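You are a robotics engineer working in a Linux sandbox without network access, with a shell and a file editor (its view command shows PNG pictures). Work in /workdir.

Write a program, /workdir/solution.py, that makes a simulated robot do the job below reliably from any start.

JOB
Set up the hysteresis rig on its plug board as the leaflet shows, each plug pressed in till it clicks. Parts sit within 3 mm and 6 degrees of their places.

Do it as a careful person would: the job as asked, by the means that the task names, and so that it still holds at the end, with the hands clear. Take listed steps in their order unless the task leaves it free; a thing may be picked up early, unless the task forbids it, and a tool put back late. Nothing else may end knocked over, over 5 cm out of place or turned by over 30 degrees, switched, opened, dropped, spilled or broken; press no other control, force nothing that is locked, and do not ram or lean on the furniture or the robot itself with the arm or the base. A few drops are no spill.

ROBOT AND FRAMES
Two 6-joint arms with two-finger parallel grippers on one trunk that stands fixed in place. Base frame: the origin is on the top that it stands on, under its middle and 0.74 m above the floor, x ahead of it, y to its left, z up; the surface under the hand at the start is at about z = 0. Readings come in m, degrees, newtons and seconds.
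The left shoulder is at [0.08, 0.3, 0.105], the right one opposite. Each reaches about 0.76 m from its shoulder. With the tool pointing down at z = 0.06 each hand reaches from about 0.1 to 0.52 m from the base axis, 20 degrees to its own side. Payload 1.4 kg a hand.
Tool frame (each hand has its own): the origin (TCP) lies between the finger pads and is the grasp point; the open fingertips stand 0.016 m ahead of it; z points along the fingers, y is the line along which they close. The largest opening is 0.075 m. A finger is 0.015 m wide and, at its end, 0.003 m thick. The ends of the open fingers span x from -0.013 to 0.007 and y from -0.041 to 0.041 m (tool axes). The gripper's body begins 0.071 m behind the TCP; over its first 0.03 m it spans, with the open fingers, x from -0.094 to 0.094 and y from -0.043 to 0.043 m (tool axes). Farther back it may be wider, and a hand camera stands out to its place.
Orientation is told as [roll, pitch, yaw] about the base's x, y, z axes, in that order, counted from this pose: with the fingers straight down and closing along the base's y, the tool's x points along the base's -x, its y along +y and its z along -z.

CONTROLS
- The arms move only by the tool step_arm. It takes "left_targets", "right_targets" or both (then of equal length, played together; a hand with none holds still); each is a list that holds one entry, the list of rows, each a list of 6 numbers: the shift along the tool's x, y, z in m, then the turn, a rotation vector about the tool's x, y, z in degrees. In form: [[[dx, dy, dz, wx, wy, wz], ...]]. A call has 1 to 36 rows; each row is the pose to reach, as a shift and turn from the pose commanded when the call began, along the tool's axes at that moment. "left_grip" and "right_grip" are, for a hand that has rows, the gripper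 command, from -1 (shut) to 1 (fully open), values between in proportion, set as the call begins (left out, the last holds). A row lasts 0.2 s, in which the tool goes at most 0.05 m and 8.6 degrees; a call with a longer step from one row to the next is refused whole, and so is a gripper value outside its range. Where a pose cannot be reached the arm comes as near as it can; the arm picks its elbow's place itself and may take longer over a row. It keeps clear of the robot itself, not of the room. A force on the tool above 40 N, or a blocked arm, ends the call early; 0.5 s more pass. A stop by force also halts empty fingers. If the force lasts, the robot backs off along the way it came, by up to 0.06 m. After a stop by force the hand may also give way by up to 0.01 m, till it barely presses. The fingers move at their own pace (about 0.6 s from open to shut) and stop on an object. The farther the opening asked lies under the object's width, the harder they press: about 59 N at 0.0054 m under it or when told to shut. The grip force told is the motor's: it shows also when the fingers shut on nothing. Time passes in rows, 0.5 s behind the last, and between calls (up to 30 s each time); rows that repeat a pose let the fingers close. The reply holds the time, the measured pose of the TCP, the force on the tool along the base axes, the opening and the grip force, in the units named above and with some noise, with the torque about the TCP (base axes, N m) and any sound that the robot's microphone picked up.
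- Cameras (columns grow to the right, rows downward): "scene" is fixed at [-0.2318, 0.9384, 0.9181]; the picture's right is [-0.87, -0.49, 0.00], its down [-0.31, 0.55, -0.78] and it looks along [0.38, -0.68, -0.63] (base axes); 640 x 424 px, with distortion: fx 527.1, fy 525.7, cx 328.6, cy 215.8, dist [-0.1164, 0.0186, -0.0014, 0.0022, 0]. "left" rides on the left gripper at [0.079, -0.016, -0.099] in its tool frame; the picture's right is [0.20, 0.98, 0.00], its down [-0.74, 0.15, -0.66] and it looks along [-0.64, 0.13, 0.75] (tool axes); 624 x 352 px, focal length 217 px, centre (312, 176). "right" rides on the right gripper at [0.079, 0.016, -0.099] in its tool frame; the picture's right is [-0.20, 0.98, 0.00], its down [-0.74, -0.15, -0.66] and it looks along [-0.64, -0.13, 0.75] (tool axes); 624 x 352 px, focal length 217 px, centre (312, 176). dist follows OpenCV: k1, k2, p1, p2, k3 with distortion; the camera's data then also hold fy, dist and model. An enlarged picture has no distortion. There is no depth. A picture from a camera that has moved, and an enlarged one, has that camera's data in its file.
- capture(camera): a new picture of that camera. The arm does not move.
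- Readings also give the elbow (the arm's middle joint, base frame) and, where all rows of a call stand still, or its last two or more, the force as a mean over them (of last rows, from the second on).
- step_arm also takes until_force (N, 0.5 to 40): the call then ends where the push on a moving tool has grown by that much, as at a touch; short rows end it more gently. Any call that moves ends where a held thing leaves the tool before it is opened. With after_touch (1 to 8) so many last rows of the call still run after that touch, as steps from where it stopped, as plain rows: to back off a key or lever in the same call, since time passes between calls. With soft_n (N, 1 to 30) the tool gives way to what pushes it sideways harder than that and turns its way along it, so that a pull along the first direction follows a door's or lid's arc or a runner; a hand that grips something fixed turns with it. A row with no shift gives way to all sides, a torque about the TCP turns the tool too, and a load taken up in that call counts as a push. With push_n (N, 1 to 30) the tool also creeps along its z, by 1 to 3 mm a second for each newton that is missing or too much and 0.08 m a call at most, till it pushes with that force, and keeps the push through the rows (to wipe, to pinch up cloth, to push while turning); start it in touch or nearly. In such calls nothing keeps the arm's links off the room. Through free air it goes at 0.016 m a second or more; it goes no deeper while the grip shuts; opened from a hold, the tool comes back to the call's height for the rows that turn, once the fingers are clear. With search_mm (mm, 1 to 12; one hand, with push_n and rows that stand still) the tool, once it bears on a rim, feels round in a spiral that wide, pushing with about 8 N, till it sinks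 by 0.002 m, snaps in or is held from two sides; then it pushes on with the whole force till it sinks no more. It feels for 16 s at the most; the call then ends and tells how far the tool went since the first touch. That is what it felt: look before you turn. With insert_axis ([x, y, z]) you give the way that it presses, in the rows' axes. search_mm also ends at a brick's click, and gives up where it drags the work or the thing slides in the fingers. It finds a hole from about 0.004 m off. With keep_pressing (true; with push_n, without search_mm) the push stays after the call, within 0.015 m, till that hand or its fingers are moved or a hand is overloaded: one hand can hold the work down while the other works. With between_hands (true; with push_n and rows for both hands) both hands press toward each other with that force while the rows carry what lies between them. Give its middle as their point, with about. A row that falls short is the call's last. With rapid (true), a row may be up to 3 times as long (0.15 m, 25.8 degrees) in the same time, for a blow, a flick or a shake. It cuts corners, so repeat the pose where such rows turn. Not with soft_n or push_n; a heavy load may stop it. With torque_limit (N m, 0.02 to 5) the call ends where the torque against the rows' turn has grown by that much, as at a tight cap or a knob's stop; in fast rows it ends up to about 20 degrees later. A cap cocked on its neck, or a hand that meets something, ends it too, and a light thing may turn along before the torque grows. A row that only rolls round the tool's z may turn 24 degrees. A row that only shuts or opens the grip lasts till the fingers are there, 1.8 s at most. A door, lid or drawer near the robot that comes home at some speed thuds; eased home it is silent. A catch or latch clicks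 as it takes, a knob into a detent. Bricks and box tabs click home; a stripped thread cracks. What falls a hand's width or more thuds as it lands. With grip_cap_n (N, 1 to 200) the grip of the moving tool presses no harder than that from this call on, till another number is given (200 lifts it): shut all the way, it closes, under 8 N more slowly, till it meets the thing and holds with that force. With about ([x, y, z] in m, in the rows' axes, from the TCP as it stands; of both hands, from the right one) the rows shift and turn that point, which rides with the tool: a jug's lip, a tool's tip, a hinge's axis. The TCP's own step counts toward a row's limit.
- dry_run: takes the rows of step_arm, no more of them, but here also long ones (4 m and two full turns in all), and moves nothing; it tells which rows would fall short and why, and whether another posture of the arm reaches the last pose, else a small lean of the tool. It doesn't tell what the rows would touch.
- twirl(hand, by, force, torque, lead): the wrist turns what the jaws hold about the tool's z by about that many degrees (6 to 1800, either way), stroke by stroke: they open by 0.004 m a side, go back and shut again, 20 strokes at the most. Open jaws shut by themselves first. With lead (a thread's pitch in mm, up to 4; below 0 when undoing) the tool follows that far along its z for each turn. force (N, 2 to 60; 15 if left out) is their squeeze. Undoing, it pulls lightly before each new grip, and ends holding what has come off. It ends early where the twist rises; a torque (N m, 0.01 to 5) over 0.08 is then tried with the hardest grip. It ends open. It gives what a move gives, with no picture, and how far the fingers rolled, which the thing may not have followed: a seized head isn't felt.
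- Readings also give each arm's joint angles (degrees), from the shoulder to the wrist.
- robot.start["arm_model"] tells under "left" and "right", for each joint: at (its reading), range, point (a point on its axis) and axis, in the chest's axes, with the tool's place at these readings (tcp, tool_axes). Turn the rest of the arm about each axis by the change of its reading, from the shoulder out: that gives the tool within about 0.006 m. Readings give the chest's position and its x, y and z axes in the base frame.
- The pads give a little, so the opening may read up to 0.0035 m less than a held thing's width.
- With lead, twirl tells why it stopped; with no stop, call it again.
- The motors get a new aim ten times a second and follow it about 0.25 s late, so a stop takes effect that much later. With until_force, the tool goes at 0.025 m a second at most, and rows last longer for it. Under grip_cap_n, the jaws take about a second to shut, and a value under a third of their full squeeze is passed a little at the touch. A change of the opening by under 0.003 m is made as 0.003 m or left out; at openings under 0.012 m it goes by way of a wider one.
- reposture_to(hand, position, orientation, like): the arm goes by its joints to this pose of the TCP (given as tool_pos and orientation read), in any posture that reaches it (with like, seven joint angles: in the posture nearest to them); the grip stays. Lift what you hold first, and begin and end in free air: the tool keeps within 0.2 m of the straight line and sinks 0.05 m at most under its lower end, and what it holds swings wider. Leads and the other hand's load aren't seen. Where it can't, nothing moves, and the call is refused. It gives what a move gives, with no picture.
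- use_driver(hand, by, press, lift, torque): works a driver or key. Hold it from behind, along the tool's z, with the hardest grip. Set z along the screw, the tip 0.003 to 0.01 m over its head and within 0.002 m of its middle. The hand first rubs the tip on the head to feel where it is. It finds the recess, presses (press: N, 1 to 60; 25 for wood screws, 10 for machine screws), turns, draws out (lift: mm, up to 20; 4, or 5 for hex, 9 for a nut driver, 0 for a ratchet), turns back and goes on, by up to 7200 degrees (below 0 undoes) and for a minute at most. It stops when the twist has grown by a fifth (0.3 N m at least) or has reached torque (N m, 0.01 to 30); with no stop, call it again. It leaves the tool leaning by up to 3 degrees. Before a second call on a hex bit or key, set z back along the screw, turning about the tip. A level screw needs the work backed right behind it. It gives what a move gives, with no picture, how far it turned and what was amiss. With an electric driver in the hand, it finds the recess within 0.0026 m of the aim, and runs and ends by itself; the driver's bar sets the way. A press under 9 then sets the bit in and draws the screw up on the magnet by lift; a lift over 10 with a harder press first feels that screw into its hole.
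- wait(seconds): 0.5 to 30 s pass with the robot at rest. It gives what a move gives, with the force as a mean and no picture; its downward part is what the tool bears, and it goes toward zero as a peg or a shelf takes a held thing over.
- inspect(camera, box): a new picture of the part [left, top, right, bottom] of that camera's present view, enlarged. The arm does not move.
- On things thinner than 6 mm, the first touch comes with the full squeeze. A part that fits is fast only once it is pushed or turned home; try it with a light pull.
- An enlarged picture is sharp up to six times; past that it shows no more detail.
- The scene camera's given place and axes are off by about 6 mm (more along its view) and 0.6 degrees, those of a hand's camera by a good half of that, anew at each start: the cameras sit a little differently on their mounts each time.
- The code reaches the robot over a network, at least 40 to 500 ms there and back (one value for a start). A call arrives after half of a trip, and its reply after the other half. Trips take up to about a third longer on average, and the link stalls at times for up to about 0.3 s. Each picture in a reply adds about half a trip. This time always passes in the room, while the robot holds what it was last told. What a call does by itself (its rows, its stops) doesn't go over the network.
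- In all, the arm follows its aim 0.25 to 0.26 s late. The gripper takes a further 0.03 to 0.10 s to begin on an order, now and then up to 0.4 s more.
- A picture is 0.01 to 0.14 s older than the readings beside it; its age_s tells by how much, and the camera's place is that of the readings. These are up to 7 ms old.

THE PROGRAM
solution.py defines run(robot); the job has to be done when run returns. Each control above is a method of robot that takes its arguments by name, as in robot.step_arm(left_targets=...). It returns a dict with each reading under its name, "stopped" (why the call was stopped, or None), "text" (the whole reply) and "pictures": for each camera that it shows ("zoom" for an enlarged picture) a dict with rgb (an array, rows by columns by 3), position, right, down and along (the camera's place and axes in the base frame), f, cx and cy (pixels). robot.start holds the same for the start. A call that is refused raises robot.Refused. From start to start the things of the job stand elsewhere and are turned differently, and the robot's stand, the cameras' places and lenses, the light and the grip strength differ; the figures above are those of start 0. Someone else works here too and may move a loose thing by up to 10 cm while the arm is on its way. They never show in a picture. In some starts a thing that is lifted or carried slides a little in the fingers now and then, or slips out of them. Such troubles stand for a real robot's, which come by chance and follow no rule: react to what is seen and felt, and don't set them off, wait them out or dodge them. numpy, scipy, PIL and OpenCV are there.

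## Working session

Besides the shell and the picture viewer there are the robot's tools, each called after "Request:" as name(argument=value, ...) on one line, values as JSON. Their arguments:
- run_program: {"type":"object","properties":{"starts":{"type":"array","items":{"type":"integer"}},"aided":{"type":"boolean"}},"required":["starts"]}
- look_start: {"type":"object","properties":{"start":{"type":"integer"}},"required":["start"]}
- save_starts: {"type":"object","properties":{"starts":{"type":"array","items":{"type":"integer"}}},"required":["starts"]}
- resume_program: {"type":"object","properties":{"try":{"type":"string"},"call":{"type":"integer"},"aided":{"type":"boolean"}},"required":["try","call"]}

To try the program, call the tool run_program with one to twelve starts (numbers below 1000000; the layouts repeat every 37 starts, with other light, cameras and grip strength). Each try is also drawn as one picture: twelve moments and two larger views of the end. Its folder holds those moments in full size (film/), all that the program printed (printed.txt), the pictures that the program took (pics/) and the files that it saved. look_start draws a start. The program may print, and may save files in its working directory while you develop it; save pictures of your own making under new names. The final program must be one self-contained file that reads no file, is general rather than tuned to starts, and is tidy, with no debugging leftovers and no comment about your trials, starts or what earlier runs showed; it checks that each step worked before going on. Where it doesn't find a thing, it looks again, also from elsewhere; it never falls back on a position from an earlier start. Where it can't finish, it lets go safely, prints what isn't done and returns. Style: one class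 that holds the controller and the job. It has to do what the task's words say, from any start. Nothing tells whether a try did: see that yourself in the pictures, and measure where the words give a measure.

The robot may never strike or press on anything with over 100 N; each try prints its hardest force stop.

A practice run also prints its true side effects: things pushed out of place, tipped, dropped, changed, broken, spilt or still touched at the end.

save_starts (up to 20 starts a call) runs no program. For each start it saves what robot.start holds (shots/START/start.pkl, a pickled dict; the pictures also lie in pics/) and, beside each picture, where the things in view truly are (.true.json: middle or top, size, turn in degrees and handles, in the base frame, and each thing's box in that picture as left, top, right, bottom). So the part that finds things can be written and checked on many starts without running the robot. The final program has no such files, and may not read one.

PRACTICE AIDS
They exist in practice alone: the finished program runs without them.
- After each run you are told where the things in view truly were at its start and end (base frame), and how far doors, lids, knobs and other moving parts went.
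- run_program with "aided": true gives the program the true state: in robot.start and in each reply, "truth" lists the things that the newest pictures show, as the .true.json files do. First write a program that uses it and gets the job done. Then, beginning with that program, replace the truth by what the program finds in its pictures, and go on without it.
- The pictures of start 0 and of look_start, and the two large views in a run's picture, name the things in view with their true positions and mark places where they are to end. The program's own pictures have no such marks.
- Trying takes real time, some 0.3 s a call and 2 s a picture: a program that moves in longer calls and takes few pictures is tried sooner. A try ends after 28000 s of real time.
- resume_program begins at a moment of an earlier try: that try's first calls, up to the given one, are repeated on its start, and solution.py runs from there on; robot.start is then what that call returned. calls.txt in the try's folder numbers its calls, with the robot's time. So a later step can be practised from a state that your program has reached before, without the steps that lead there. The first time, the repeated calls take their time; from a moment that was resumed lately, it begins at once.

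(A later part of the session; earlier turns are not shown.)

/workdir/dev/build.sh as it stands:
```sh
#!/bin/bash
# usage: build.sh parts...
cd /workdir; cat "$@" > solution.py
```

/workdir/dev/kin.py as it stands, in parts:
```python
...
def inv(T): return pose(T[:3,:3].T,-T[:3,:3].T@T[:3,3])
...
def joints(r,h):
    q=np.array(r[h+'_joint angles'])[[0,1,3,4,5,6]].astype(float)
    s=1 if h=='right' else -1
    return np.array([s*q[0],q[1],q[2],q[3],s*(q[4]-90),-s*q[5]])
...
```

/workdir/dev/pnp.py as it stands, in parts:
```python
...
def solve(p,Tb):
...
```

View /workdir/viz/a.png

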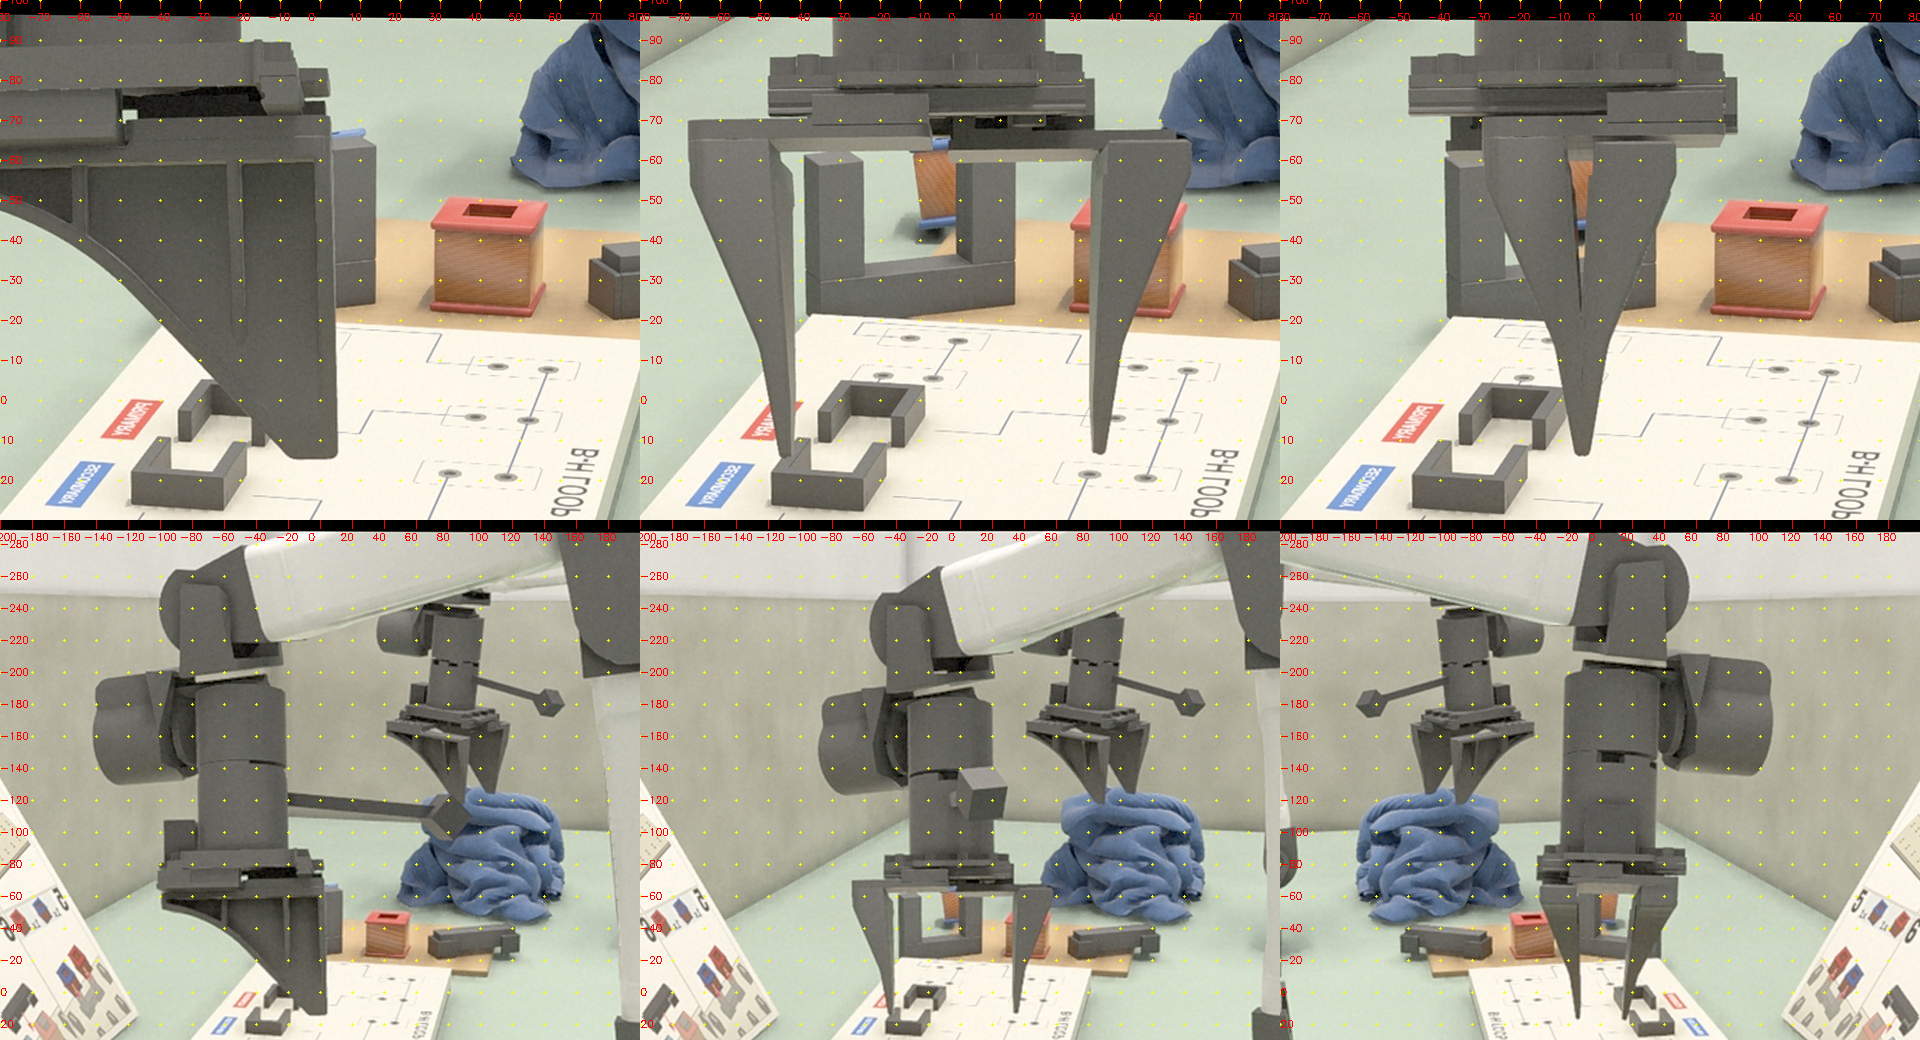

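View /workdir/viz/b.png

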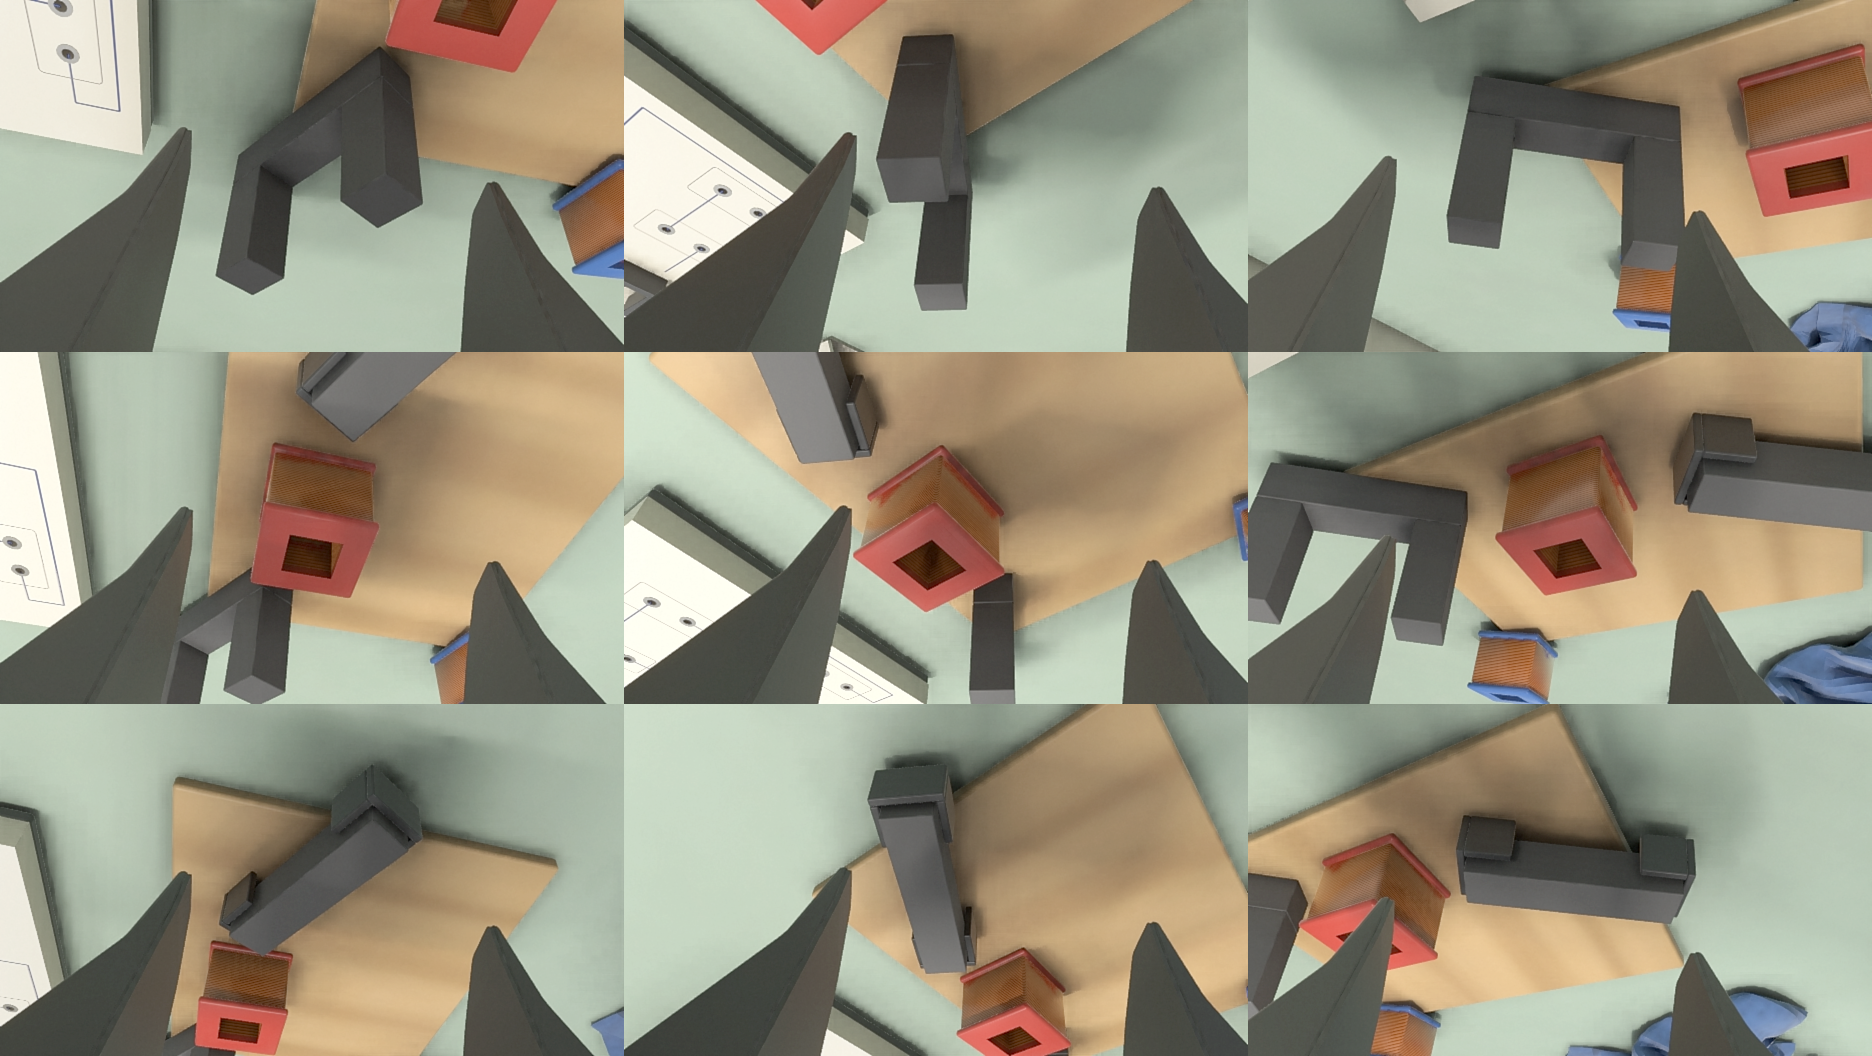

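```bash
cd /workdir
mkdir -p src; cat > src/a_geom.py <<'E'
"""Sets up the hysteresis rig on its plug board.

Poses are 4 x 4 matrices in the table's frame, in metres; shapes are written in millimetres and angles in degrees.
"""
import itertools
from types import SimpleNamespace as Record

import cv2
import numpy as np
from scipy.spatial import ConvexHull
from scipy.spatial.transform import Rotation

MM = 1e-3
DEG = np.pi / 180
HANDS = ("left", "right")
SIDE = {"left": 1, "right": -1}
OTHER = {"left": "right", "right": "left"}


# ---------------------------------------------------------------- poses

def shift(x=0.0, y=0.0, z=0.0):
    pose = np.eye(4)
    pose[:3, 3] = x, y, z
    return pose


def turn(axis, degrees):
    """Rotation about axis 0, 1 or 2; an array of angles gives an array of poses."""
    angle = np.asarray(degrees, float) * DEG
    pose = np.zeros(angle.shape + (4, 4))
    i, j = (axis + 1) % 3, (axis + 2) % 3
    pose[..., axis, axis] = pose[..., 3, 3] = 1
    pose[..., i, i] = pose[..., j, j] = np.cos(angle)
    pose[..., j, i] = np.sin(angle)
    pose[..., i, j] = -np.sin(angle)
    return pose


def inverse(pose):
    return np.linalg.inv(pose)


def pose_of(twist):
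    """Pose from a shift and a rotation vector."""
    pose = shift(*twist[:3])
    pose[:3, :3] = cv2.Rodrigues(np.array(twist[3:], float))[0]
    return pose


def twist_of(pose):
    return np.r_[pose[:3, 3], Rotation.from_matrix(pose[:3, :3]).as_rotvec()]


def apart(a, b):
    """Distance and angle between two poses."""
    twist = twist_of(inverse(a) @ b)
    return np.linalg.norm(twist[:3]), np.linalg.norm(twist[3:]) / DEG


def carry(pose, points):
    return points @ np.swapaxes(pose[..., :3, :3], -1, -2) + pose[..., None, :3, 3]


def unit(vectors):
    return vectors / (np.linalg.norm(vectors, axis=-1, keepdims=True) + 1e-12)


def stiffness(millimetres, degrees):
    """Information matrix of a pose from its standard deviations, given for all axes or for each."""
    return np.diag(np.r_[np.ones(3) * millimetres * MM, np.ones(3) * degrees * DEG] ** -2.0)


def loosened(information, slack):
    """What is left of a measurement's information when its viewpoint has this slack (an information matrix)."""
    return information - information @ np.linalg.solve(information + slack, information)


DOWN = turn(1, 180)


# ---------------------------------------------------------------- the arms

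UPPER_ARM, FOREARM, FOREARM_BEND, WRIST, HAND, CRANK = 0.264, 0.2523, 13.77, 0.0739, 0.1666, 0.043
JOINT_LOW = np.array([-100, -85, 8, -88, -88, -118.0])
JOINT_HIGH = np.array([100, 110, 170, 88, 88, 118.0])
LINK_MASSES = ((1, 1.2, 0.13), (2, 1.0, 0.125), (3, 0.45, 0.06), (4, 0.4, 0.03), (5, 0.7, 0.075))


def arm_root(hand):
    return np.array([0.06, 0.3 * SIDE[hand], 0.105])


def link_poses(hand, joints):
    """Poses of the six links and of the tool."""
    q = np.moveaxis(np.asarray(joints, float), -1, 0)
    steps = (shift(*arm_root(hand)) @ turn(2, q[0]), shift(x=0.02) @ turn(1, q[1]),
             shift(z=UPPER_ARM) @ turn(1, q[2] - FOREARM_BEND), shift(z=FOREARM) @ turn(1, q[3] + FOREARM_BEND),
             shift(z=WRIST) @ turn(0, q[4]), turn(2, -q[5]), shift(CRANK, 0, HAND))
    return list(itertools.accumulate(steps, np.matmul))


def forward(hand, joints):
    return link_poses(hand, joints)[-1]


def backward(hand, tool):
    """Joint angles for one tool pose or many; NaN where the arm is too short."""
    wrist = tool[..., :3, 3] - HAND * tool[..., :3, 2] - CRANK * tool[..., :3, 0] - arm_root(hand)
    swing = np.arctan2(wrist[..., 1], wrist[..., 0]) / DEG
    local = turn(2, -swing) @ tool
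    lean = -np.arcsin(np.clip(local[..., 1, 2], -1, 1)) / DEG
    pitch = np.arctan2(local[..., 0, 2], local[..., 2, 2]) % (2 * np.pi)
    rest = turn(0, -lean) @ turn(1, -pitch / DEG) @ local
    roll = -np.arctan2(rest[..., 1, 0], rest[..., 0, 0]) / DEG
    out = np.hypot(wrist[..., 0], wrist[..., 1]) - 0.02 - WRIST * np.sin(pitch)
    up = wrist[..., 2] - WRIST * np.cos(pitch)
    cosine = (out ** 2 + up ** 2 - UPPER_ARM ** 2 - FOREARM ** 2) / (2 * UPPER_ARM * FOREARM)
    bend = np.arccos(np.where(abs(cosine) < 1, cosine, np.nan))
    shoulder = (np.arctan2(out, up) - np.arctan2(FOREARM * np.sin(bend), UPPER_ARM + FOREARM * np.cos(bend))) / DEG
    elbow = bend / DEG + FOREARM_BEND
    return np.stack([swing, shoulder, elbow, pitch / DEG - shoulder - elbow, lean, roll], -1)


def joint_room(joints):
    """Degrees left to the nearest joint limit; a nearly straight elbow counts as one."""
    room = np.minimum(joints - JOINT_LOW, JOINT_HIGH - joints)
    room[..., 2] = np.minimum(room[..., 2], joints[..., 2] - FOREARM_BEND - 14)
    return np.nan_to_num(room.min(-1), nan=-99)


def gravity_torques(hand, joints):
    links = link_poses(hand, joints)
    torques = np.zeros(np.shape(joints))
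    for joint, column in ((1, 1), (2, 1), (3, 1), (4, 0)):
        axis = links[joint][..., :3, column]
        for link, mass, along in LINK_MASSES[joint - 1:]:
            lever = links[link][..., :3, 3] + along * links[link][..., :3, 2] - links[joint][..., :3, 3]
            torques[..., joint] += 9.81 * mass * (axis[..., 1] * lever[..., 0] - axis[..., 0] * lever[..., 1])
    return torques


E
cat > src/b_shapes.py <<'E'
# ---------------------------------------------------------------- shapes

CORNERS = np.array(list(itertools.product((-1, 1), repeat=3)), float)
OUTLINE, CREASE, DARK_INSIDE, DARK_LINE = range(4)


def convex(points):
    """A convex solid as its corners and twelve outward planes."""
    points = np.array(points, float)
    planes = np.unique(ConvexHull(points).equations.round(6), axis=0)
    return Record(corners=points, planes=planes[np.arange(12) % len(planes)])


def placed(solids, pose):
    back = inverse(pose)
    return [Record(corners=carry(pose, s.corners), planes=s.planes @ back) for s in solids]


def clearance(points, solids):
    """How far each point lies outside of the nearest solid (a lower bound, negative inside)."""
    result = np.full(points.shape[:-1], 1.0)
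    low, high = points.reshape(-1, 3).min(0) - 0.03, points.reshape(-1, 3).max(0) + 0.03
    for solid in solids:
        a, b = solid.corners.min(0), solid.corners.max(0)
        if (a > high).any() or (b < low).any():
            continue
        near = ((points > a - 0.03) & (points < b + 0.03)).all(-1)
        result[near] = np.minimum(result[near], (points[near] @ solid.planes[:, :3].T + solid.planes[:, 3]).max(-1))
    return result


def hidden(eye, points, solids, margin=0.0, short=0.0):
    """Which points cannot be seen from the eye; the solids grow by margin and the sight lines stop short."""
    result = np.zeros(len(points), bool)
    rays = points - eye
    length = np.linalg.norm(rays, axis=1)
    rays = rays / length[:, None]
    for solid in solids:
        middle = solid.corners.mean(0)
        radius = np.linalg.norm(solid.corners - middle, axis=1).max() + 2 * max(margin, 0)
        along = rays @ (middle - eye)
        near = np.flatnonzero(((middle - eye) @ (middle - eye) - along ** 2 < radius ** 2)
                              & (along - radius < length) & ~result)
        if len(near):
            height = solid.planes[:, :3] @ eye + solid.planes[:, 3] - margin
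            slope = rays[near] @ solid.planes[:, :3].T + 1e-12
            enter = np.where(slope < 0, -height / slope, 0.004).max(1)
            leave = np.where(slope > 0, -height / slope, 9).min(1)
            result[near] = enter < np.minimum(leave, length[near] - short)
    return result


def stroke(path, kind, step=4.0):
    """Marks along a printed line or colour border; the dark side of a border is on the left."""
    marks = []
    for a, b in zip(np.array(path[:-1], float), np.array(path[1:], float)):
        count = max(1, round(np.linalg.norm(b - a) / step))
        marks += [np.r_[(a + (b - a) * (i + 0.5) / count) * MM, unit(b - a), kind] for i in range(count)]
    return marks


def frame(x0, x1, y0, y1, z):
    return [(x0, y0, z), (x1, y0, z), (x1, y1, z), (x0, y1, z), (x0, y0, z)]


def dot(x, y, z, radius):
    return [np.r_[np.array([x + radius * np.cos(a), y + radius * np.sin(a), z]) * MM, -np.sin(a), np.cos(a), 0, DARK_INSIDE]
            for a in np.arange(8) * np.pi / 4]


def build(blocks, marks=(), step=2.5, **extra):
    """A shape from blocks (x0, x1, y0, y1, z0, z1, edge radius, colour) and marks printed on faces that look up."""
    spans = np.sort(np.array([b[:6] for b in blocks], float).reshape(-1, 3, 2), axis=2) * MM
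    middles, halves = spans.mean(2), (spans[..., 1] - spans[..., 0]) / 2
    solids = [convex(m + h * CORNERS) for m, h in zip(middles, halves)]
    edges, colours = [], []
    for middle, half, block in zip(middles, halves, blocks):
        radius = block[6] * MM
        for axis, s, t in itertools.product(range(3), (-1, 1), (-1, 1)):
            along, a, b = np.eye(3)[axis], s * np.eye(3)[(axis + 1) % 3], t * np.eye(3)[(axis + 2) % 3]
            length = 2 * (half[axis] - radius)
            count = round(length / (step * MM))
            for i in range(count):
                point = middle + (a + b) * half + along * length * ((i + 0.5) / count - 0.5)
                probes = point + 0.2 * MM * np.array([a - b, b - a, a + b])
                if (abs(probes[:, None] - middles) < halves).all(2).any():
                    continue
                edges.append(np.r_[point - (a + b) * radius, along, a, b, radius])
                colours.append(block[7])
    corners = np.concatenate([s.corners for s in solids])
    return Record(solids=solids, edges=np.array(edges), colours=np.array(colours), marks=np.array(marks).reshape(-1, 7),
                  corners=corners, middle=(corners.min(0) + corners.max(0)) / 2, blocks=blocks, **extra)


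BOARD_TOP, BLOCK_TOP, TRAY_TOP = 24, 20, 8
SOCKETS = {"link": [(-92, 40), (92, 40), (-60, -52), (0, -52), (60, -52)],
           "white": [(-140, 40)], "yellow": [(-120, -52)], "orange": [(140, 40)], "green": [(120, -52)]}
CRADLE_Y, LEG_X = 40, 34
BLOCK_SOCKETS = list(itertools.product((-52, 0, 52), (-66, 0, 66)))


def board_shape():
    z = BOARD_TOP
    blocks = [(-165, 165, -95, 95, 6, z, 0, "white")]
    wires = [[(-116, -61.5), (-64, -61.5)], [(-56, -61.5), (-4, -61.5)], [(4, -42.5), (56, -42.5)], [(64, -61.5), (116, -61.5)]]
    marks = []
    for s in (-1, 1):
        blocks += [(s * 44.5, s * 49.5, 24.5, 55.5, z, 38, 0, "dark"), (s * 14, s * 44.5, 24.5, 29.5, z, 38, 0, "dark"),
                   (s * 14, s * 44.5, 50.5, 55.5, z, 38, 0, "dark")]
        wires += [[(s * x, y) for x, y in wire] for wire in (
            [(140, 54), (140, 72), (157, 72), (157, -15), (120, -15), (120, -38)], [(88, 49.5), (56, 49.5)],
            [(136, 30.5), (96, 30.5)], [(34, 18), (34, -5), (60, -5), (60, -38)])]
        marks += stroke(frame(s * 34 - 22, s * 34 + 22, 71, 83, z), DARK_INSIDE)
    for wire in wires:
        marks += stroke([(x, y, z) for x, y in wire], DARK_LINE)
    for x, y in sum(SOCKETS.values(), []):
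        marks += dot(x, y - 9.5, z, 2.1) + dot(x, y + 9.5, z, 2.1)
    return build(blocks, marks, step=5)


def block_shape():
    marks = [m for x, y in BLOCK_SOCKETS for d in (-9.5, 9.5) for m in dot(x, y + d, BLOCK_TOP, 2.3)]
    return build([(-85, 85, -105, 105, 0, BLOCK_TOP, 0, "wood")], marks, step=5)


def plug_shape(colour):
    pins = [(-2, 2, y - 2, y + 2, -14, 0, 1.9, "metal") for y in (-9.5, 9.5)]
    return build([(-9, 9, -18, 18, 0, 28, 1.5, colour)] + pins, step=2)


def coil_shape(colour):
    blocks = []
    for z0, z1, outer, radius, tint in ((-20, -17, 21.5, 0, colour), (-17, 17, 20, 0, "copper"), (17, 20, 21.5, 0, colour)):
        for s in (-1, 1):
            blocks += [(-outer, outer, s * 11, s * outer, z0, z1, radius, tint), (s * 11, s * outer, -11, 11, z0, z1, radius, tint)]
    return build(blocks)


def core_shape():
    return build([(-44, 44, -10, 10, 0, 20, 0, "dark")] + [(s * 24, s * 44, -10, 10, 20, 70, 0, "dark") for s in (-1, 1)])


def yoke_shape():
    blocks = [(-44, 44, -10, 10, 0, 20, 0, "dark")]
    for s in (-1, 1):
        blocks += [(s * 45, s * 48, -14, 14, -7, 10, 0, "dark")]
        blocks += [(s * 26, s * 45, t * 11, t * 14, -7, 10, 0, "dark") for t in (-1, 1)]
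    return build(blocks)


SHAPES = {"board": board_shape(), "block": block_shape(), "tray": build([(-85, 85, -105, 105, 0, TRAY_TOP, 0, "wood")], step=5),
          "link": plug_shape("dark"), "core": core_shape(), "yoke": yoke_shape(),
          **{colour: plug_shape(colour) for colour in ("white", "yellow", "orange", "green")},
          **{colour: coil_shape(colour) for colour in ("red", "blue")}}


def finger_solids(side):
    """A finger whose pad lies at y = 0, from its cross-sections (z, back edge, thickness)."""
    sections = ((16, -5, 3), (-14, -32, 8), (-38, -57, 17.5), (-53, -94, 23), (-69, -94, 25))
    return [convex([np.array([x, side * y, z]) * MM for z, back, thick in pair for x in (back, 7) for y in (0, thick)])
            for pair in zip(sections, sections[1:])]


def cuboid(x0, x1, y0, y1, z0, z1):
    return convex(np.array(list(itertools.product((x0, x1), (y0, y1), (z0, z1)))) * MM)


FINGERS = {side: finger_solids(side) for side in (-1, 1)}
PALM = [cuboid(-94, 7, -43, 43, -90, -60), cuboid(-94, -14, -29, 29, -195, -90)]
CAMERA = {hand: [cuboid(68, 97, -16 * s - 14, -16 * s + 14, -123, -94)] for hand, s in SIDE.items()}
STALK = {hand: [cuboid(-14, 68, -8 * s - 12, -8 * s + 12, -124, -104)] for hand, s in SIDE.items()}


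def gripper_solids(width):
    return placed(FINGERS[-1], shift(y=-width / 2)) + placed(FINGERS[1], shift(y=width / 2)) + PALM


E
cat > src/c_vision.py <<'E'
# ---------------------------------------------------------------- fitting shapes to pictures

def project(view, points):
    """Pixels and depths of points given in the camera's frame."""
    depth = np.maximum(points[..., 2], 1e-3)
    return points[..., :2] / depth[..., None] * view.f + view.centre, depth


def sample(image, pixels):
    flat = pixels.reshape(-1, pixels.shape[-2], 2).astype(np.float32)
    values = cv2.remap(image, flat, None, cv2.INTER_LINEAR, borderMode=cv2.BORDER_REPLICATE)
    return values.reshape(pixels.shape[:-1] + image.shape[2:])


def in_picture(view, pixels, border=3):
    return (pixels > border).all(-1) & (pixels < np.array(view.image.shape[1::-1]) - 1 - border).all(-1)


def features(view, shape, pose, obstacles):
    """The edges and marks of a shape that this view shows: points, directions, outward normals (shape's frame), kinds."""
    relative = inverse(view.pose) @ pose
    eye = inverse(relative)[:3, 3]
    point, along, a, b, radius = np.split(shape.edges, (3, 6, 9, 12), axis=1)
    sight = unit(eye - point)
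    face_a, face_b = (sight * a).sum(1), (sight * b).sum(1)
    outline = face_a * face_b < 0
    normal = unit(np.cross(along, sight))
    normal *= np.sign((normal * (a + b)).sum(1, keepdims=True))
    point = point + radius * np.where(outline[:, None], normal, (a + b) / np.sqrt(2))
    keep = np.where(outline, True, np.minimum(face_a, face_b) > 0.15)
    marks = shape.marks[unit(eye - shape.marks[:, :3])[:, 2] > 0.3]
    found = Record(point=np.r_[point[keep], marks[:, :3]], along=np.r_[along[keep], marks[:, 3:6]],
                   normal=np.r_[normal[keep], np.cross(marks[:, 3:6], (0, 0, 1))],
                   kind=np.r_[np.where(outline, OUTLINE, CREASE)[keep], marks[:, 6]],
                   colour=np.r_[shape.colours[keep], [""] * len(marks)])
    pixels, depth = project(view, carry(relative, found.point))
    keep = in_picture(view, pixels) & (depth > 0.03)
    beside = found.point + found.normal * 0.3 * MM * (found.kind == OUTLINE)[:, None]
    keep[keep] = ~hidden(eye, beside[keep], shape.solids, -0.1 * MM, 3 * MM * (radius.max() > 0))
    keep[keep] = ~hidden(view.pose[:3, 3], carry(pose, found.point[keep]), obstacles, 0.7 * MM, 4 * MM)
    return Record(**{name: values[keep] for name, values in vars(found).items()})


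def match(view, found, relative, reach):
    """Looks for each feature within reach of where it should be: where it is, across which direction, and how clearly."""
    pixels, depth = project(view, carry(relative, found.point))
    tangent = unit(project(view, carry(relative, found.point + found.along * 0.1 * MM))[0] - pixels)
    across = tangent[:, ::-1] * (1, -1)
    outward = project(view, carry(relative, found.point + found.normal * 0.1 * MM))[0] - pixels
    across *= np.where((across * outward).sum(1) < 0, -1, 1)[:, None]
    span = max(2.0, reach * view.f / np.median(depth))
    step = max(0.6, span / 12)
    count = int(np.ceil(span / step))
    offsets = np.arange(-count - 4, count + 5) * step
    line = pixels[:, None] + offsets[:, None] * across[:, None]
    image = view.image if step < 1.5 else view.blurred
    profile = sum(sample(image, line + k * max(step, 1) * tangent[:, None]) for k in (-1, 0, 1)) / 3
    grey = profile.mean(2)
    level = grey[:, 5:-1] + grey[:, 1:-5] + 0.25
    slope = (profile[:, 4:-2] - profile[:, 2:-4]) / level[..., None]
    kind = found.kind[:, None]
    response = np.where(kind == DARK_LINE, (np.minimum(grey[:, :-6], grey[:, 6:]) * 0.5 + (grey[:, :-6] + grey[:, 6:]) / 4
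                                            - grey[:, 3:-3]) / level,
                        np.where(kind == DARK_INSIDE, slope.mean(2), np.sqrt((slope ** 2).mean(2))))
    strength = response[:, 1:-1] * ((response[:, 1:-1] >= response[:, :-2]) & (response[:, 1:-1] > response[:, 2:]))
    for colour in set(found.colour[found.kind == OUTLINE]) & set(view.colours):
        rows = (found.colour == colour) & (found.kind == OUTLINE)
        likeness = sample(view.colours[colour], line[rows])
        strength[rows] *= 0.3 + 0.7 * np.clip(likeness[:, :-8] - likeness[:, 8:], 0, 1)
    strength = np.maximum(strength, 0)
    best = (np.sqrt(strength) * np.exp(-0.5 * (offsets[4:-4] / span) ** 2)).argmax(1)
    rows = np.arange(len(best))
    low, peak, high = (response[rows, best + k] for k in range(3))
    offset = offsets[4:-4][best] + step * np.clip((high - low) / (2 * (2 * peak - low - high) + 1e-9), -0.5, 0.5)
    clear = np.clip((strength[rows, best] - 0.008) / 0.03, 0, 1) * in_picture(view, pixels + offset[:, None] * across, 1)
    return Record(point=found.point, pixel=pixels + offset[:, None] * across, across=across, clear=clear,
                  weight=np.where(found.kind == CREASE, 0.4, 1.0))


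def normal_equations(view, matches, relative, tolerance):
    """Information, gradient and share of agreeing matches for a small motion of the shape in its own frame."""
    camera = carry(relative, matches.point)
    pixels, depth = project(view, camera)
    scale = depth / view.f
    error = ((matches.pixel - pixels) * matches.across).sum(1) * scale
    push = np.c_[matches.across, -(matches.across * camera[:, :2]).sum(1) / depth] @ relative[:3, :3]
    jacobian = np.c_[push, np.cross(matches.point, push)]
    noise = np.hypot(0.15 * MM, 0.3 * scale)
    agree = matches.clear * np.maximum(0, 1 - (error / np.maximum(tolerance, 4 * noise)) ** 2) ** 2
    weight = agree * matches.weight / noise ** 2 * min(1, 40 / len(error))
    return (jacobian.T * weight) @ jacobian, jacobian.T @ (weight * error), agree @ matches.weight, matches.weight.sum()


def fit(views, shape, pose, prior, reaches, obstacles=(), slack=None, anchor=None):
    """Moves a shape until its edges lie on those of the pictures.

    prior is the information about the anchor pose (the first pose if none is given), reaches are the search ranges
    of the rounds in millimetres, and slack is the information about each view's own pose.
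    """
    anchor = pose if anchor is None else anchor
    information, agreeing, total, seen_from = np.zeros((6, 6)), 0, 0, None
    for reach in reaches:
        if seen_from is None or apart(seen_from, pose)[0] > 2 * MM or apart(seen_from, pose)[1] > 3:
            seen_from = pose
            shown = [(v, features(v, shape, pose, list(obstacles) + v.obstacles)) for v in views]
            shown = [(v, inverse(v.pose), found) for v, found in shown if len(found.point) > 5]
        matched = [(v, back, match(v, found, back @ pose, reach * MM)) for v, back, found in shown]
        for tolerance in (1.5, 0.9, 0.6):
            information, gradient, agreeing, total = np.zeros((6, 6)), np.zeros(6), 0, 0
            for view, back, matches in matched:
                h, g, good, count = normal_equations(view, matches, back @ pose, tolerance * reach * MM)
                if slack is not None:
                    h, g = loosened(h, slack), g - h @ np.linalg.solve(h + slack, g)
                information, gradient, agreeing, total = information + h, gradient + g, agreeing + good, total + count
            pose = pose @ pose_of(np.linalg.solve(information + prior, gradient + prior @ twist_of(inverse(pose) @ anchor)))
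    return Record(pose=pose, information=information, count=total, score=agreeing / (total + 5))


E
cat > dev/lib.py <<'E'
import sys,pickle,glob,time,os,json
for f in sorted(glob.glob('/workdir/src/[a-z]_*.py')): exec(compile(open(f).read(),f,'exec'))
np.set_printoptions(suppress=True,linewidth=170,precision=2)
def campose(p):
    u,_,v=np.linalg.svd(np.c_[p['right'],p['down'],p['along']]);T=shift(*p['position']);T[:3,:3]=u@v;return T
def mkview(p,pose=None,obst=()):
    im=p['rgb'].astype('f4')/255
    return Record(image=cv2.GaussianBlur(im,(0,0),.6),blurred=cv2.GaussianBlur(im,(0,0),1.8),f=p['f'],centre=np.array([p['cx'],p['cy']])-.5,pose=campose(p) if pose is None else pose,obstacles=list(obst),colours={})
def dd(A,B): return np.r_[(B[:3,3]-A[:3,3])*1000,Rotation.from_matrix(B[:3,:3]@A[:3,:3].T).as_rotvec()/DEG]
def draw(v,items,S=2,gamma=1,obst=(),pose=None):
    im=cv2.resize((255*np.clip(v.image[...,::-1],0,1)**gamma).astype('u1'),None,fx=S,fy=S,interpolation=cv2.INTER_CUBIC)
    for sh,T in items:
        f=features(v,sh,T,list(obst)+v.obstacles);px,_=project(v,carry(inverse(v.pose)@T,f.point))
        for p,k in zip(px,f.kind): cv2.circle(im,tuple(np.round(((p+.5)*S-.5)*16).astype(int)),16,[(255,0,255),(255,255,0),(0,255,0),(0,0,255)][int(k)],-1,cv2.LINE_AA,4)
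    return im
def mont(ims,cols,name=None):
    h=max(i.shape[0] for i in ims);w=max(i.shape[1] for i in ims)
    o=np.zeros(((len(ims)+cols-1)//cols*h,cols*w,3),np.uint8)
    for k,i in enumerate(ims): o[k//cols*h:k//cols*h+i.shape[0],k%cols*w:k%cols*w+i.shape[1]]=i
    if name: cv2.imwrite('/workdir/viz/'+name+'.png',o)
    return o
E
cat > dev/t1.py <<'E'
exec(open('/workdir/dev/lib.py').read())
D=pickle.load(open('data/cal11.pkl','rb'))
L=pickle.load(open('runs/007_start11/log.pkl','rb'))
Tb=shift(.375,.05,0)@turn(2,-90);ims=[];out=[]
for k,e in enumerate(D):
    i=[i for i,l in enumerate(L) if l['tag']=='z' and np.allclose(l['q'],e['q'])][0];l=L[i]
    tool=e['true']@inverse(e['cam'])@e['T']
    v=mkview(l['pic'],e['true'],placed(gripper_solids(.075),tool))
    t=time.time();r=fit([v],SHAPES['board'],Tb,stiffness(20,5),(4,2,1,1))
    cam=Tb@inverse(r.pose)@v.pose
    if k%6==0: print(k,round(time.time()-t,3),round(r.score,2),int(r.count),dd(v.pose,cam))
    out.append(dict(h=e['h'],T=e['T'],C=e['C'],cam=e['cam'],Z=inverse(v.pose)@r.pose,H=r.information,true=cam,i=i))
    if k in(5,43): ims.append(draw(v,[(SHAPES['board'],r.pose)],2.5))
mont(ims,1,'a');pickle.dump(out,open('data/fac11.pkl','wb'))
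E
python3 dev/t1.py
```

```text
0 0.013 0.81 657 [ 0.08  0.8   0.85 -0.07  0.06 -0.05]
6 0.013 0.81 678 [-0.07 -0.67  0.51  0.09  0.04  0.03]
12 0.012 0.75 708 [-1.67  1.74  0.63 -0.23 -0.12 -0.15]
18 0.011 0.74 650 [-1.04  1.15 -0.3  -0.06 -0.14 -0.09]
24 0.009 0.8 415 [-0.36  0.27  0.6  -0.05 -0.01 -0.02]
30 0.012 0.81 539 [-1.43  0.02  1.74  0.13 -0.1   0.05]
36 0.01 0.77 449 [-0.12 -0.88  1.63  0.16  0.21  0.13]
42 0.01 0.79 589 [-1.1  -0.61  1.28  0.17  0.01  0.06]
48 0.011 0.84 570 [ 0.53 -1.74 -0.74  0.23 -0.07 -0.01]
54 0.012 0.9 589 [-1.34 -0.66  0.09  0.1  -0.18  0.09]
```

View /workdir/viz/a.png

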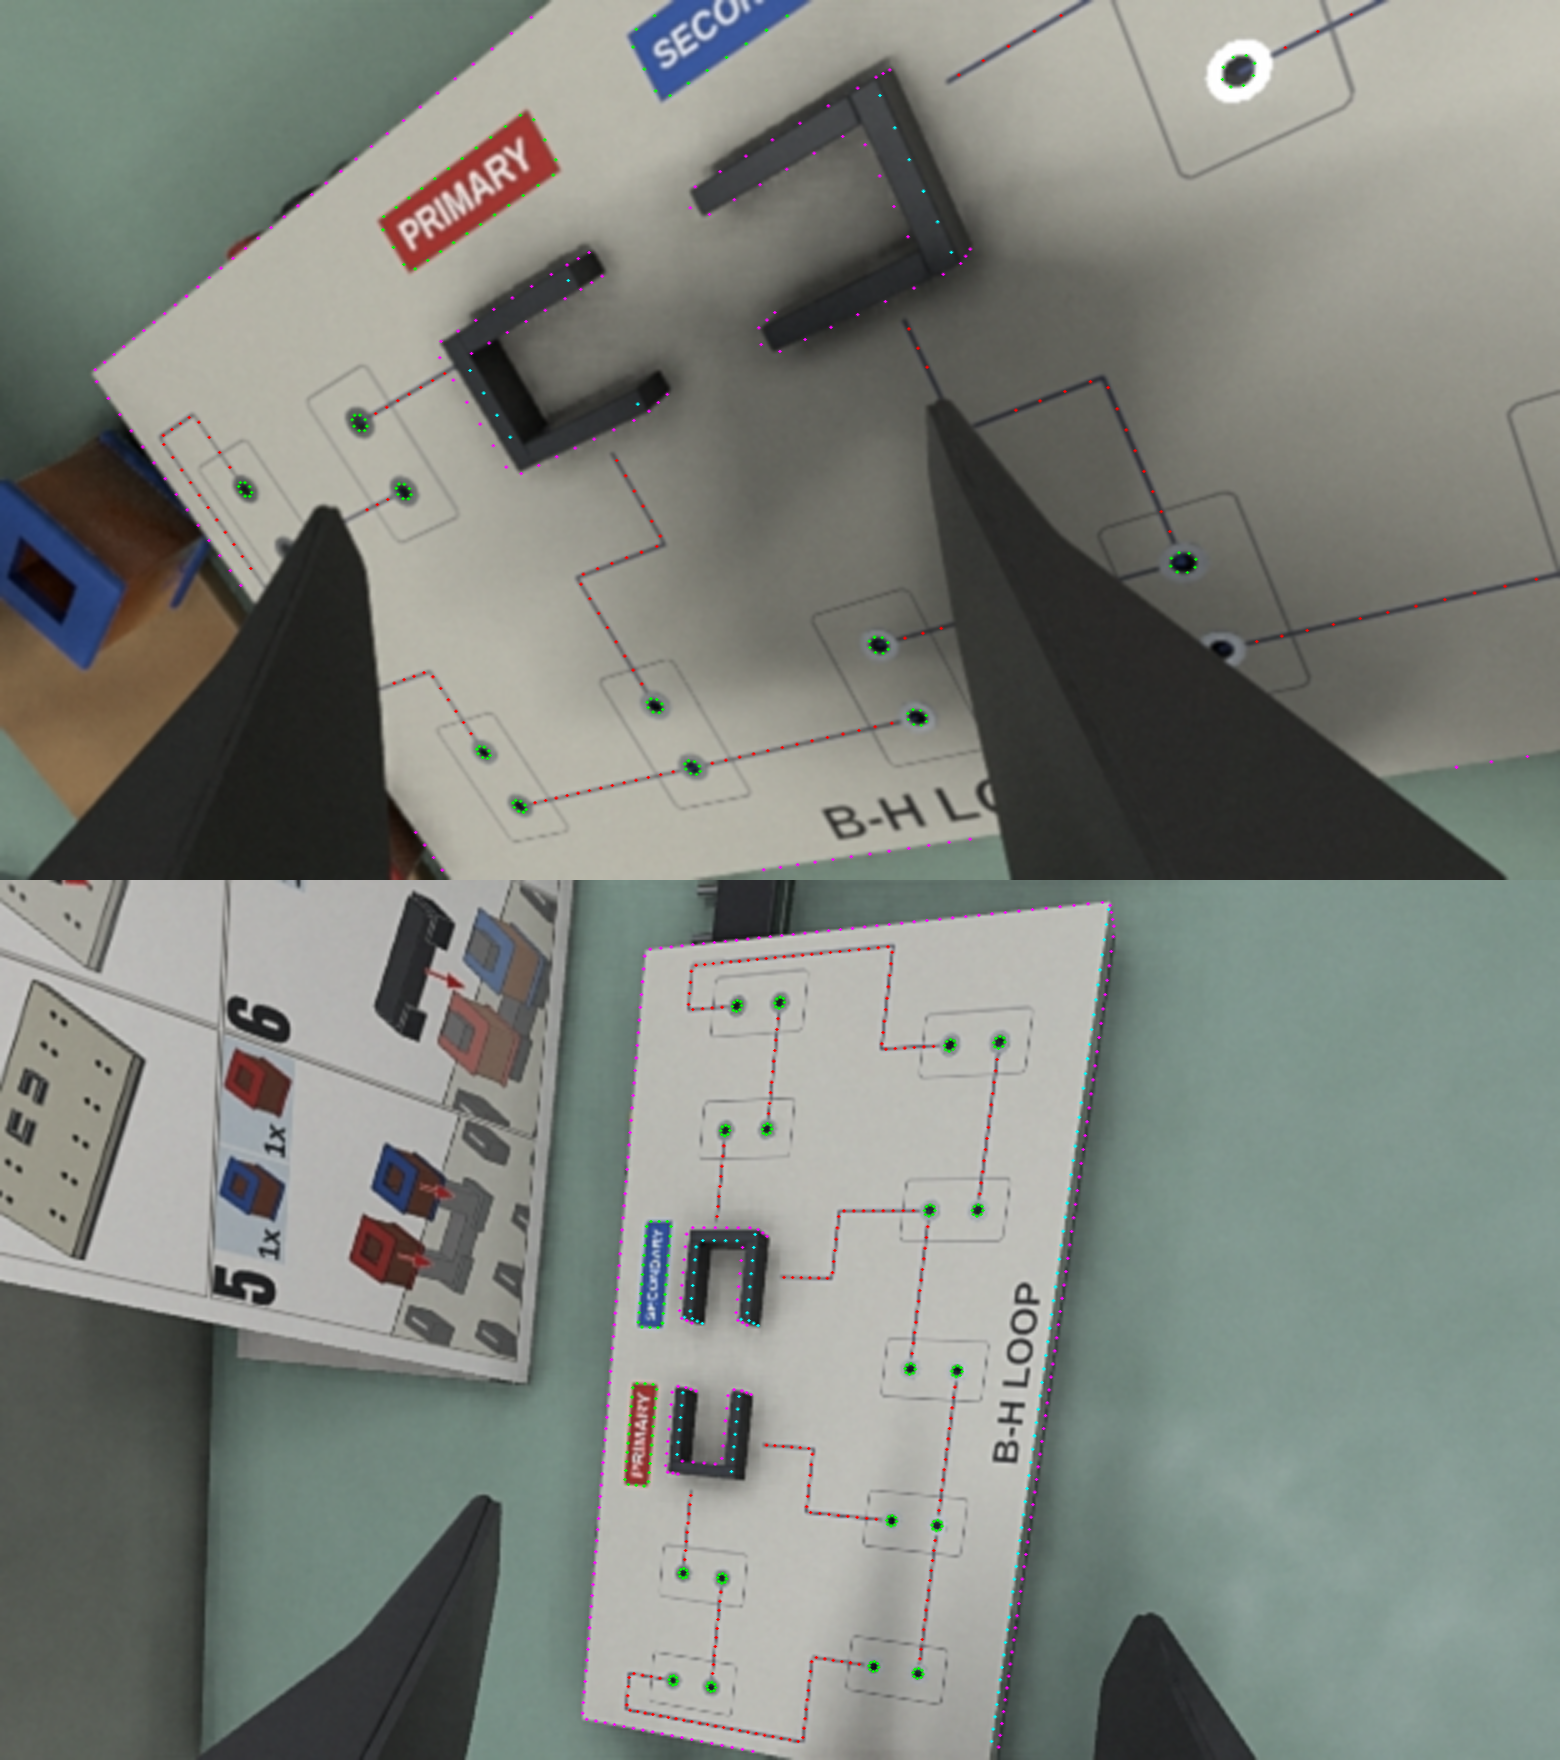

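```bash
cd /workdir; python3 - <<'E'
s=open('src/c_vision.py').read()
s=s.replace("level = grey[:, 5:-1] + grey[:, 1:-5] + 0.25","level = 2 * grey.mean(1, keepdims=True) + 0.25")
open('src/c_vision.py','w').write(s)
E
cat >> dev/lib.py <<'E'
def tune(make,p,groups,rounds=2,steps=(-1.5,-1,-.6,-.3,0,.3,.6,1,1.5),tol=.35,prior=None,slack=None,only=None):
    """groups: list of [views,pose,obst]"""
    p=dict(p)
    def score(sh,refit):
        tot=0;n=0
        for g in groups:
            T=g[1]
            if refit: T=g[1]=fit(g[0],sh,T,stiffness(20,10) if prior is None else prior,(2,1,.7),g[2],slack).pose
            for v in g[0]:
                f=features(v,sh,T,g[2]+v.obstacles)
                if len(f.point)<6: continue
                rel=inverse(v.pose)@T
                if slack is not None:
                    key=id(v),id(g)
                    if refit: cache[key]=fit([v],sh,T,slack,(1.5,1,.7),g[2]).pose
                    rel=inverse(v.pose)@cache.get(key,T)
                m=match(v,f,rel,1.2*MM);px,d=project(v,carry(rel,m.point));e=((m.pixel-px)*m.across).sum(1)*d/v.f/MM
                tot+=(m.clear*np.exp(-.5*(e/tol)**2)).sum();n+=len(e)
        return tot/n
    cache={}
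    for r in range(rounds):
        score(make(**p),True)
        for k in (only or p):
            sc=[score(make(**{**p,k:p[k]+d}),False) if p[k]+d>=0 else 0 for d in steps];p[k]=round(p[k]+steps[int(np.argmax(sc))],2)
        print(p,round(max(sc),3))
    return p
E
cat > dev/t2.py <<'E'
exec(open('/workdir/dev/lib.py').read())
F=pickle.load(open('data/fac11.pkl','rb'))
L=pickle.load(open('runs/007_start11/log.pkl','rb'))
Tb=shift(.375,.05,0)@turn(2,-90)
G=[[[mkview(L[e['i']]['pic'],e['true'],placed(gripper_solids(.075),e['true']@inverse(e['cam'])@e['T']))],Tb,[]] for e in F[::2]]
S=SHAPES['board']
def make(top,xi,xo,x0,yi,yo,side,L,W,cy):
    z=24;blocks=[(-L,L,-W,W,z-side,z,0,'white')]
    for s in(-1,1): blocks+=[(s*xi,s*xo,cy-yo,cy+yo,z,z+top,0,'dark'),(s*x0,s*xi,cy-yo,cy-yi,z,z+top,0,'dark'),(s*x0,s*xi,cy+yi,cy+yo,z,z+top,0,'dark')]
    return build(blocks,S.marks,step=4)
tune(make,dict(top=12.5,xi=44.5,xo=49.5,x0=14,yi=10.5,yo=15.5,side=18,L=165,W=95,cy=40),G,2)
E
python3 dev/t2.py
```

```text
{'top': 11.5, 'xi': 44.8, 'xo': 49.5, 'x0': 14.3, 'yi': 10.8, 'yo': 15.5, 'side': 16.5, 'L': 165, 'W': 95, 'cy': 40} 0.796
{'top': 11.5, 'xi': 44.8, 'xo': 49.5, 'x0': 14.3, 'yi': 10.8, 'yo': 15.5, 'side': 16.5, 'L': 165, 'W': 95, 'cy': 40} 0.827
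```

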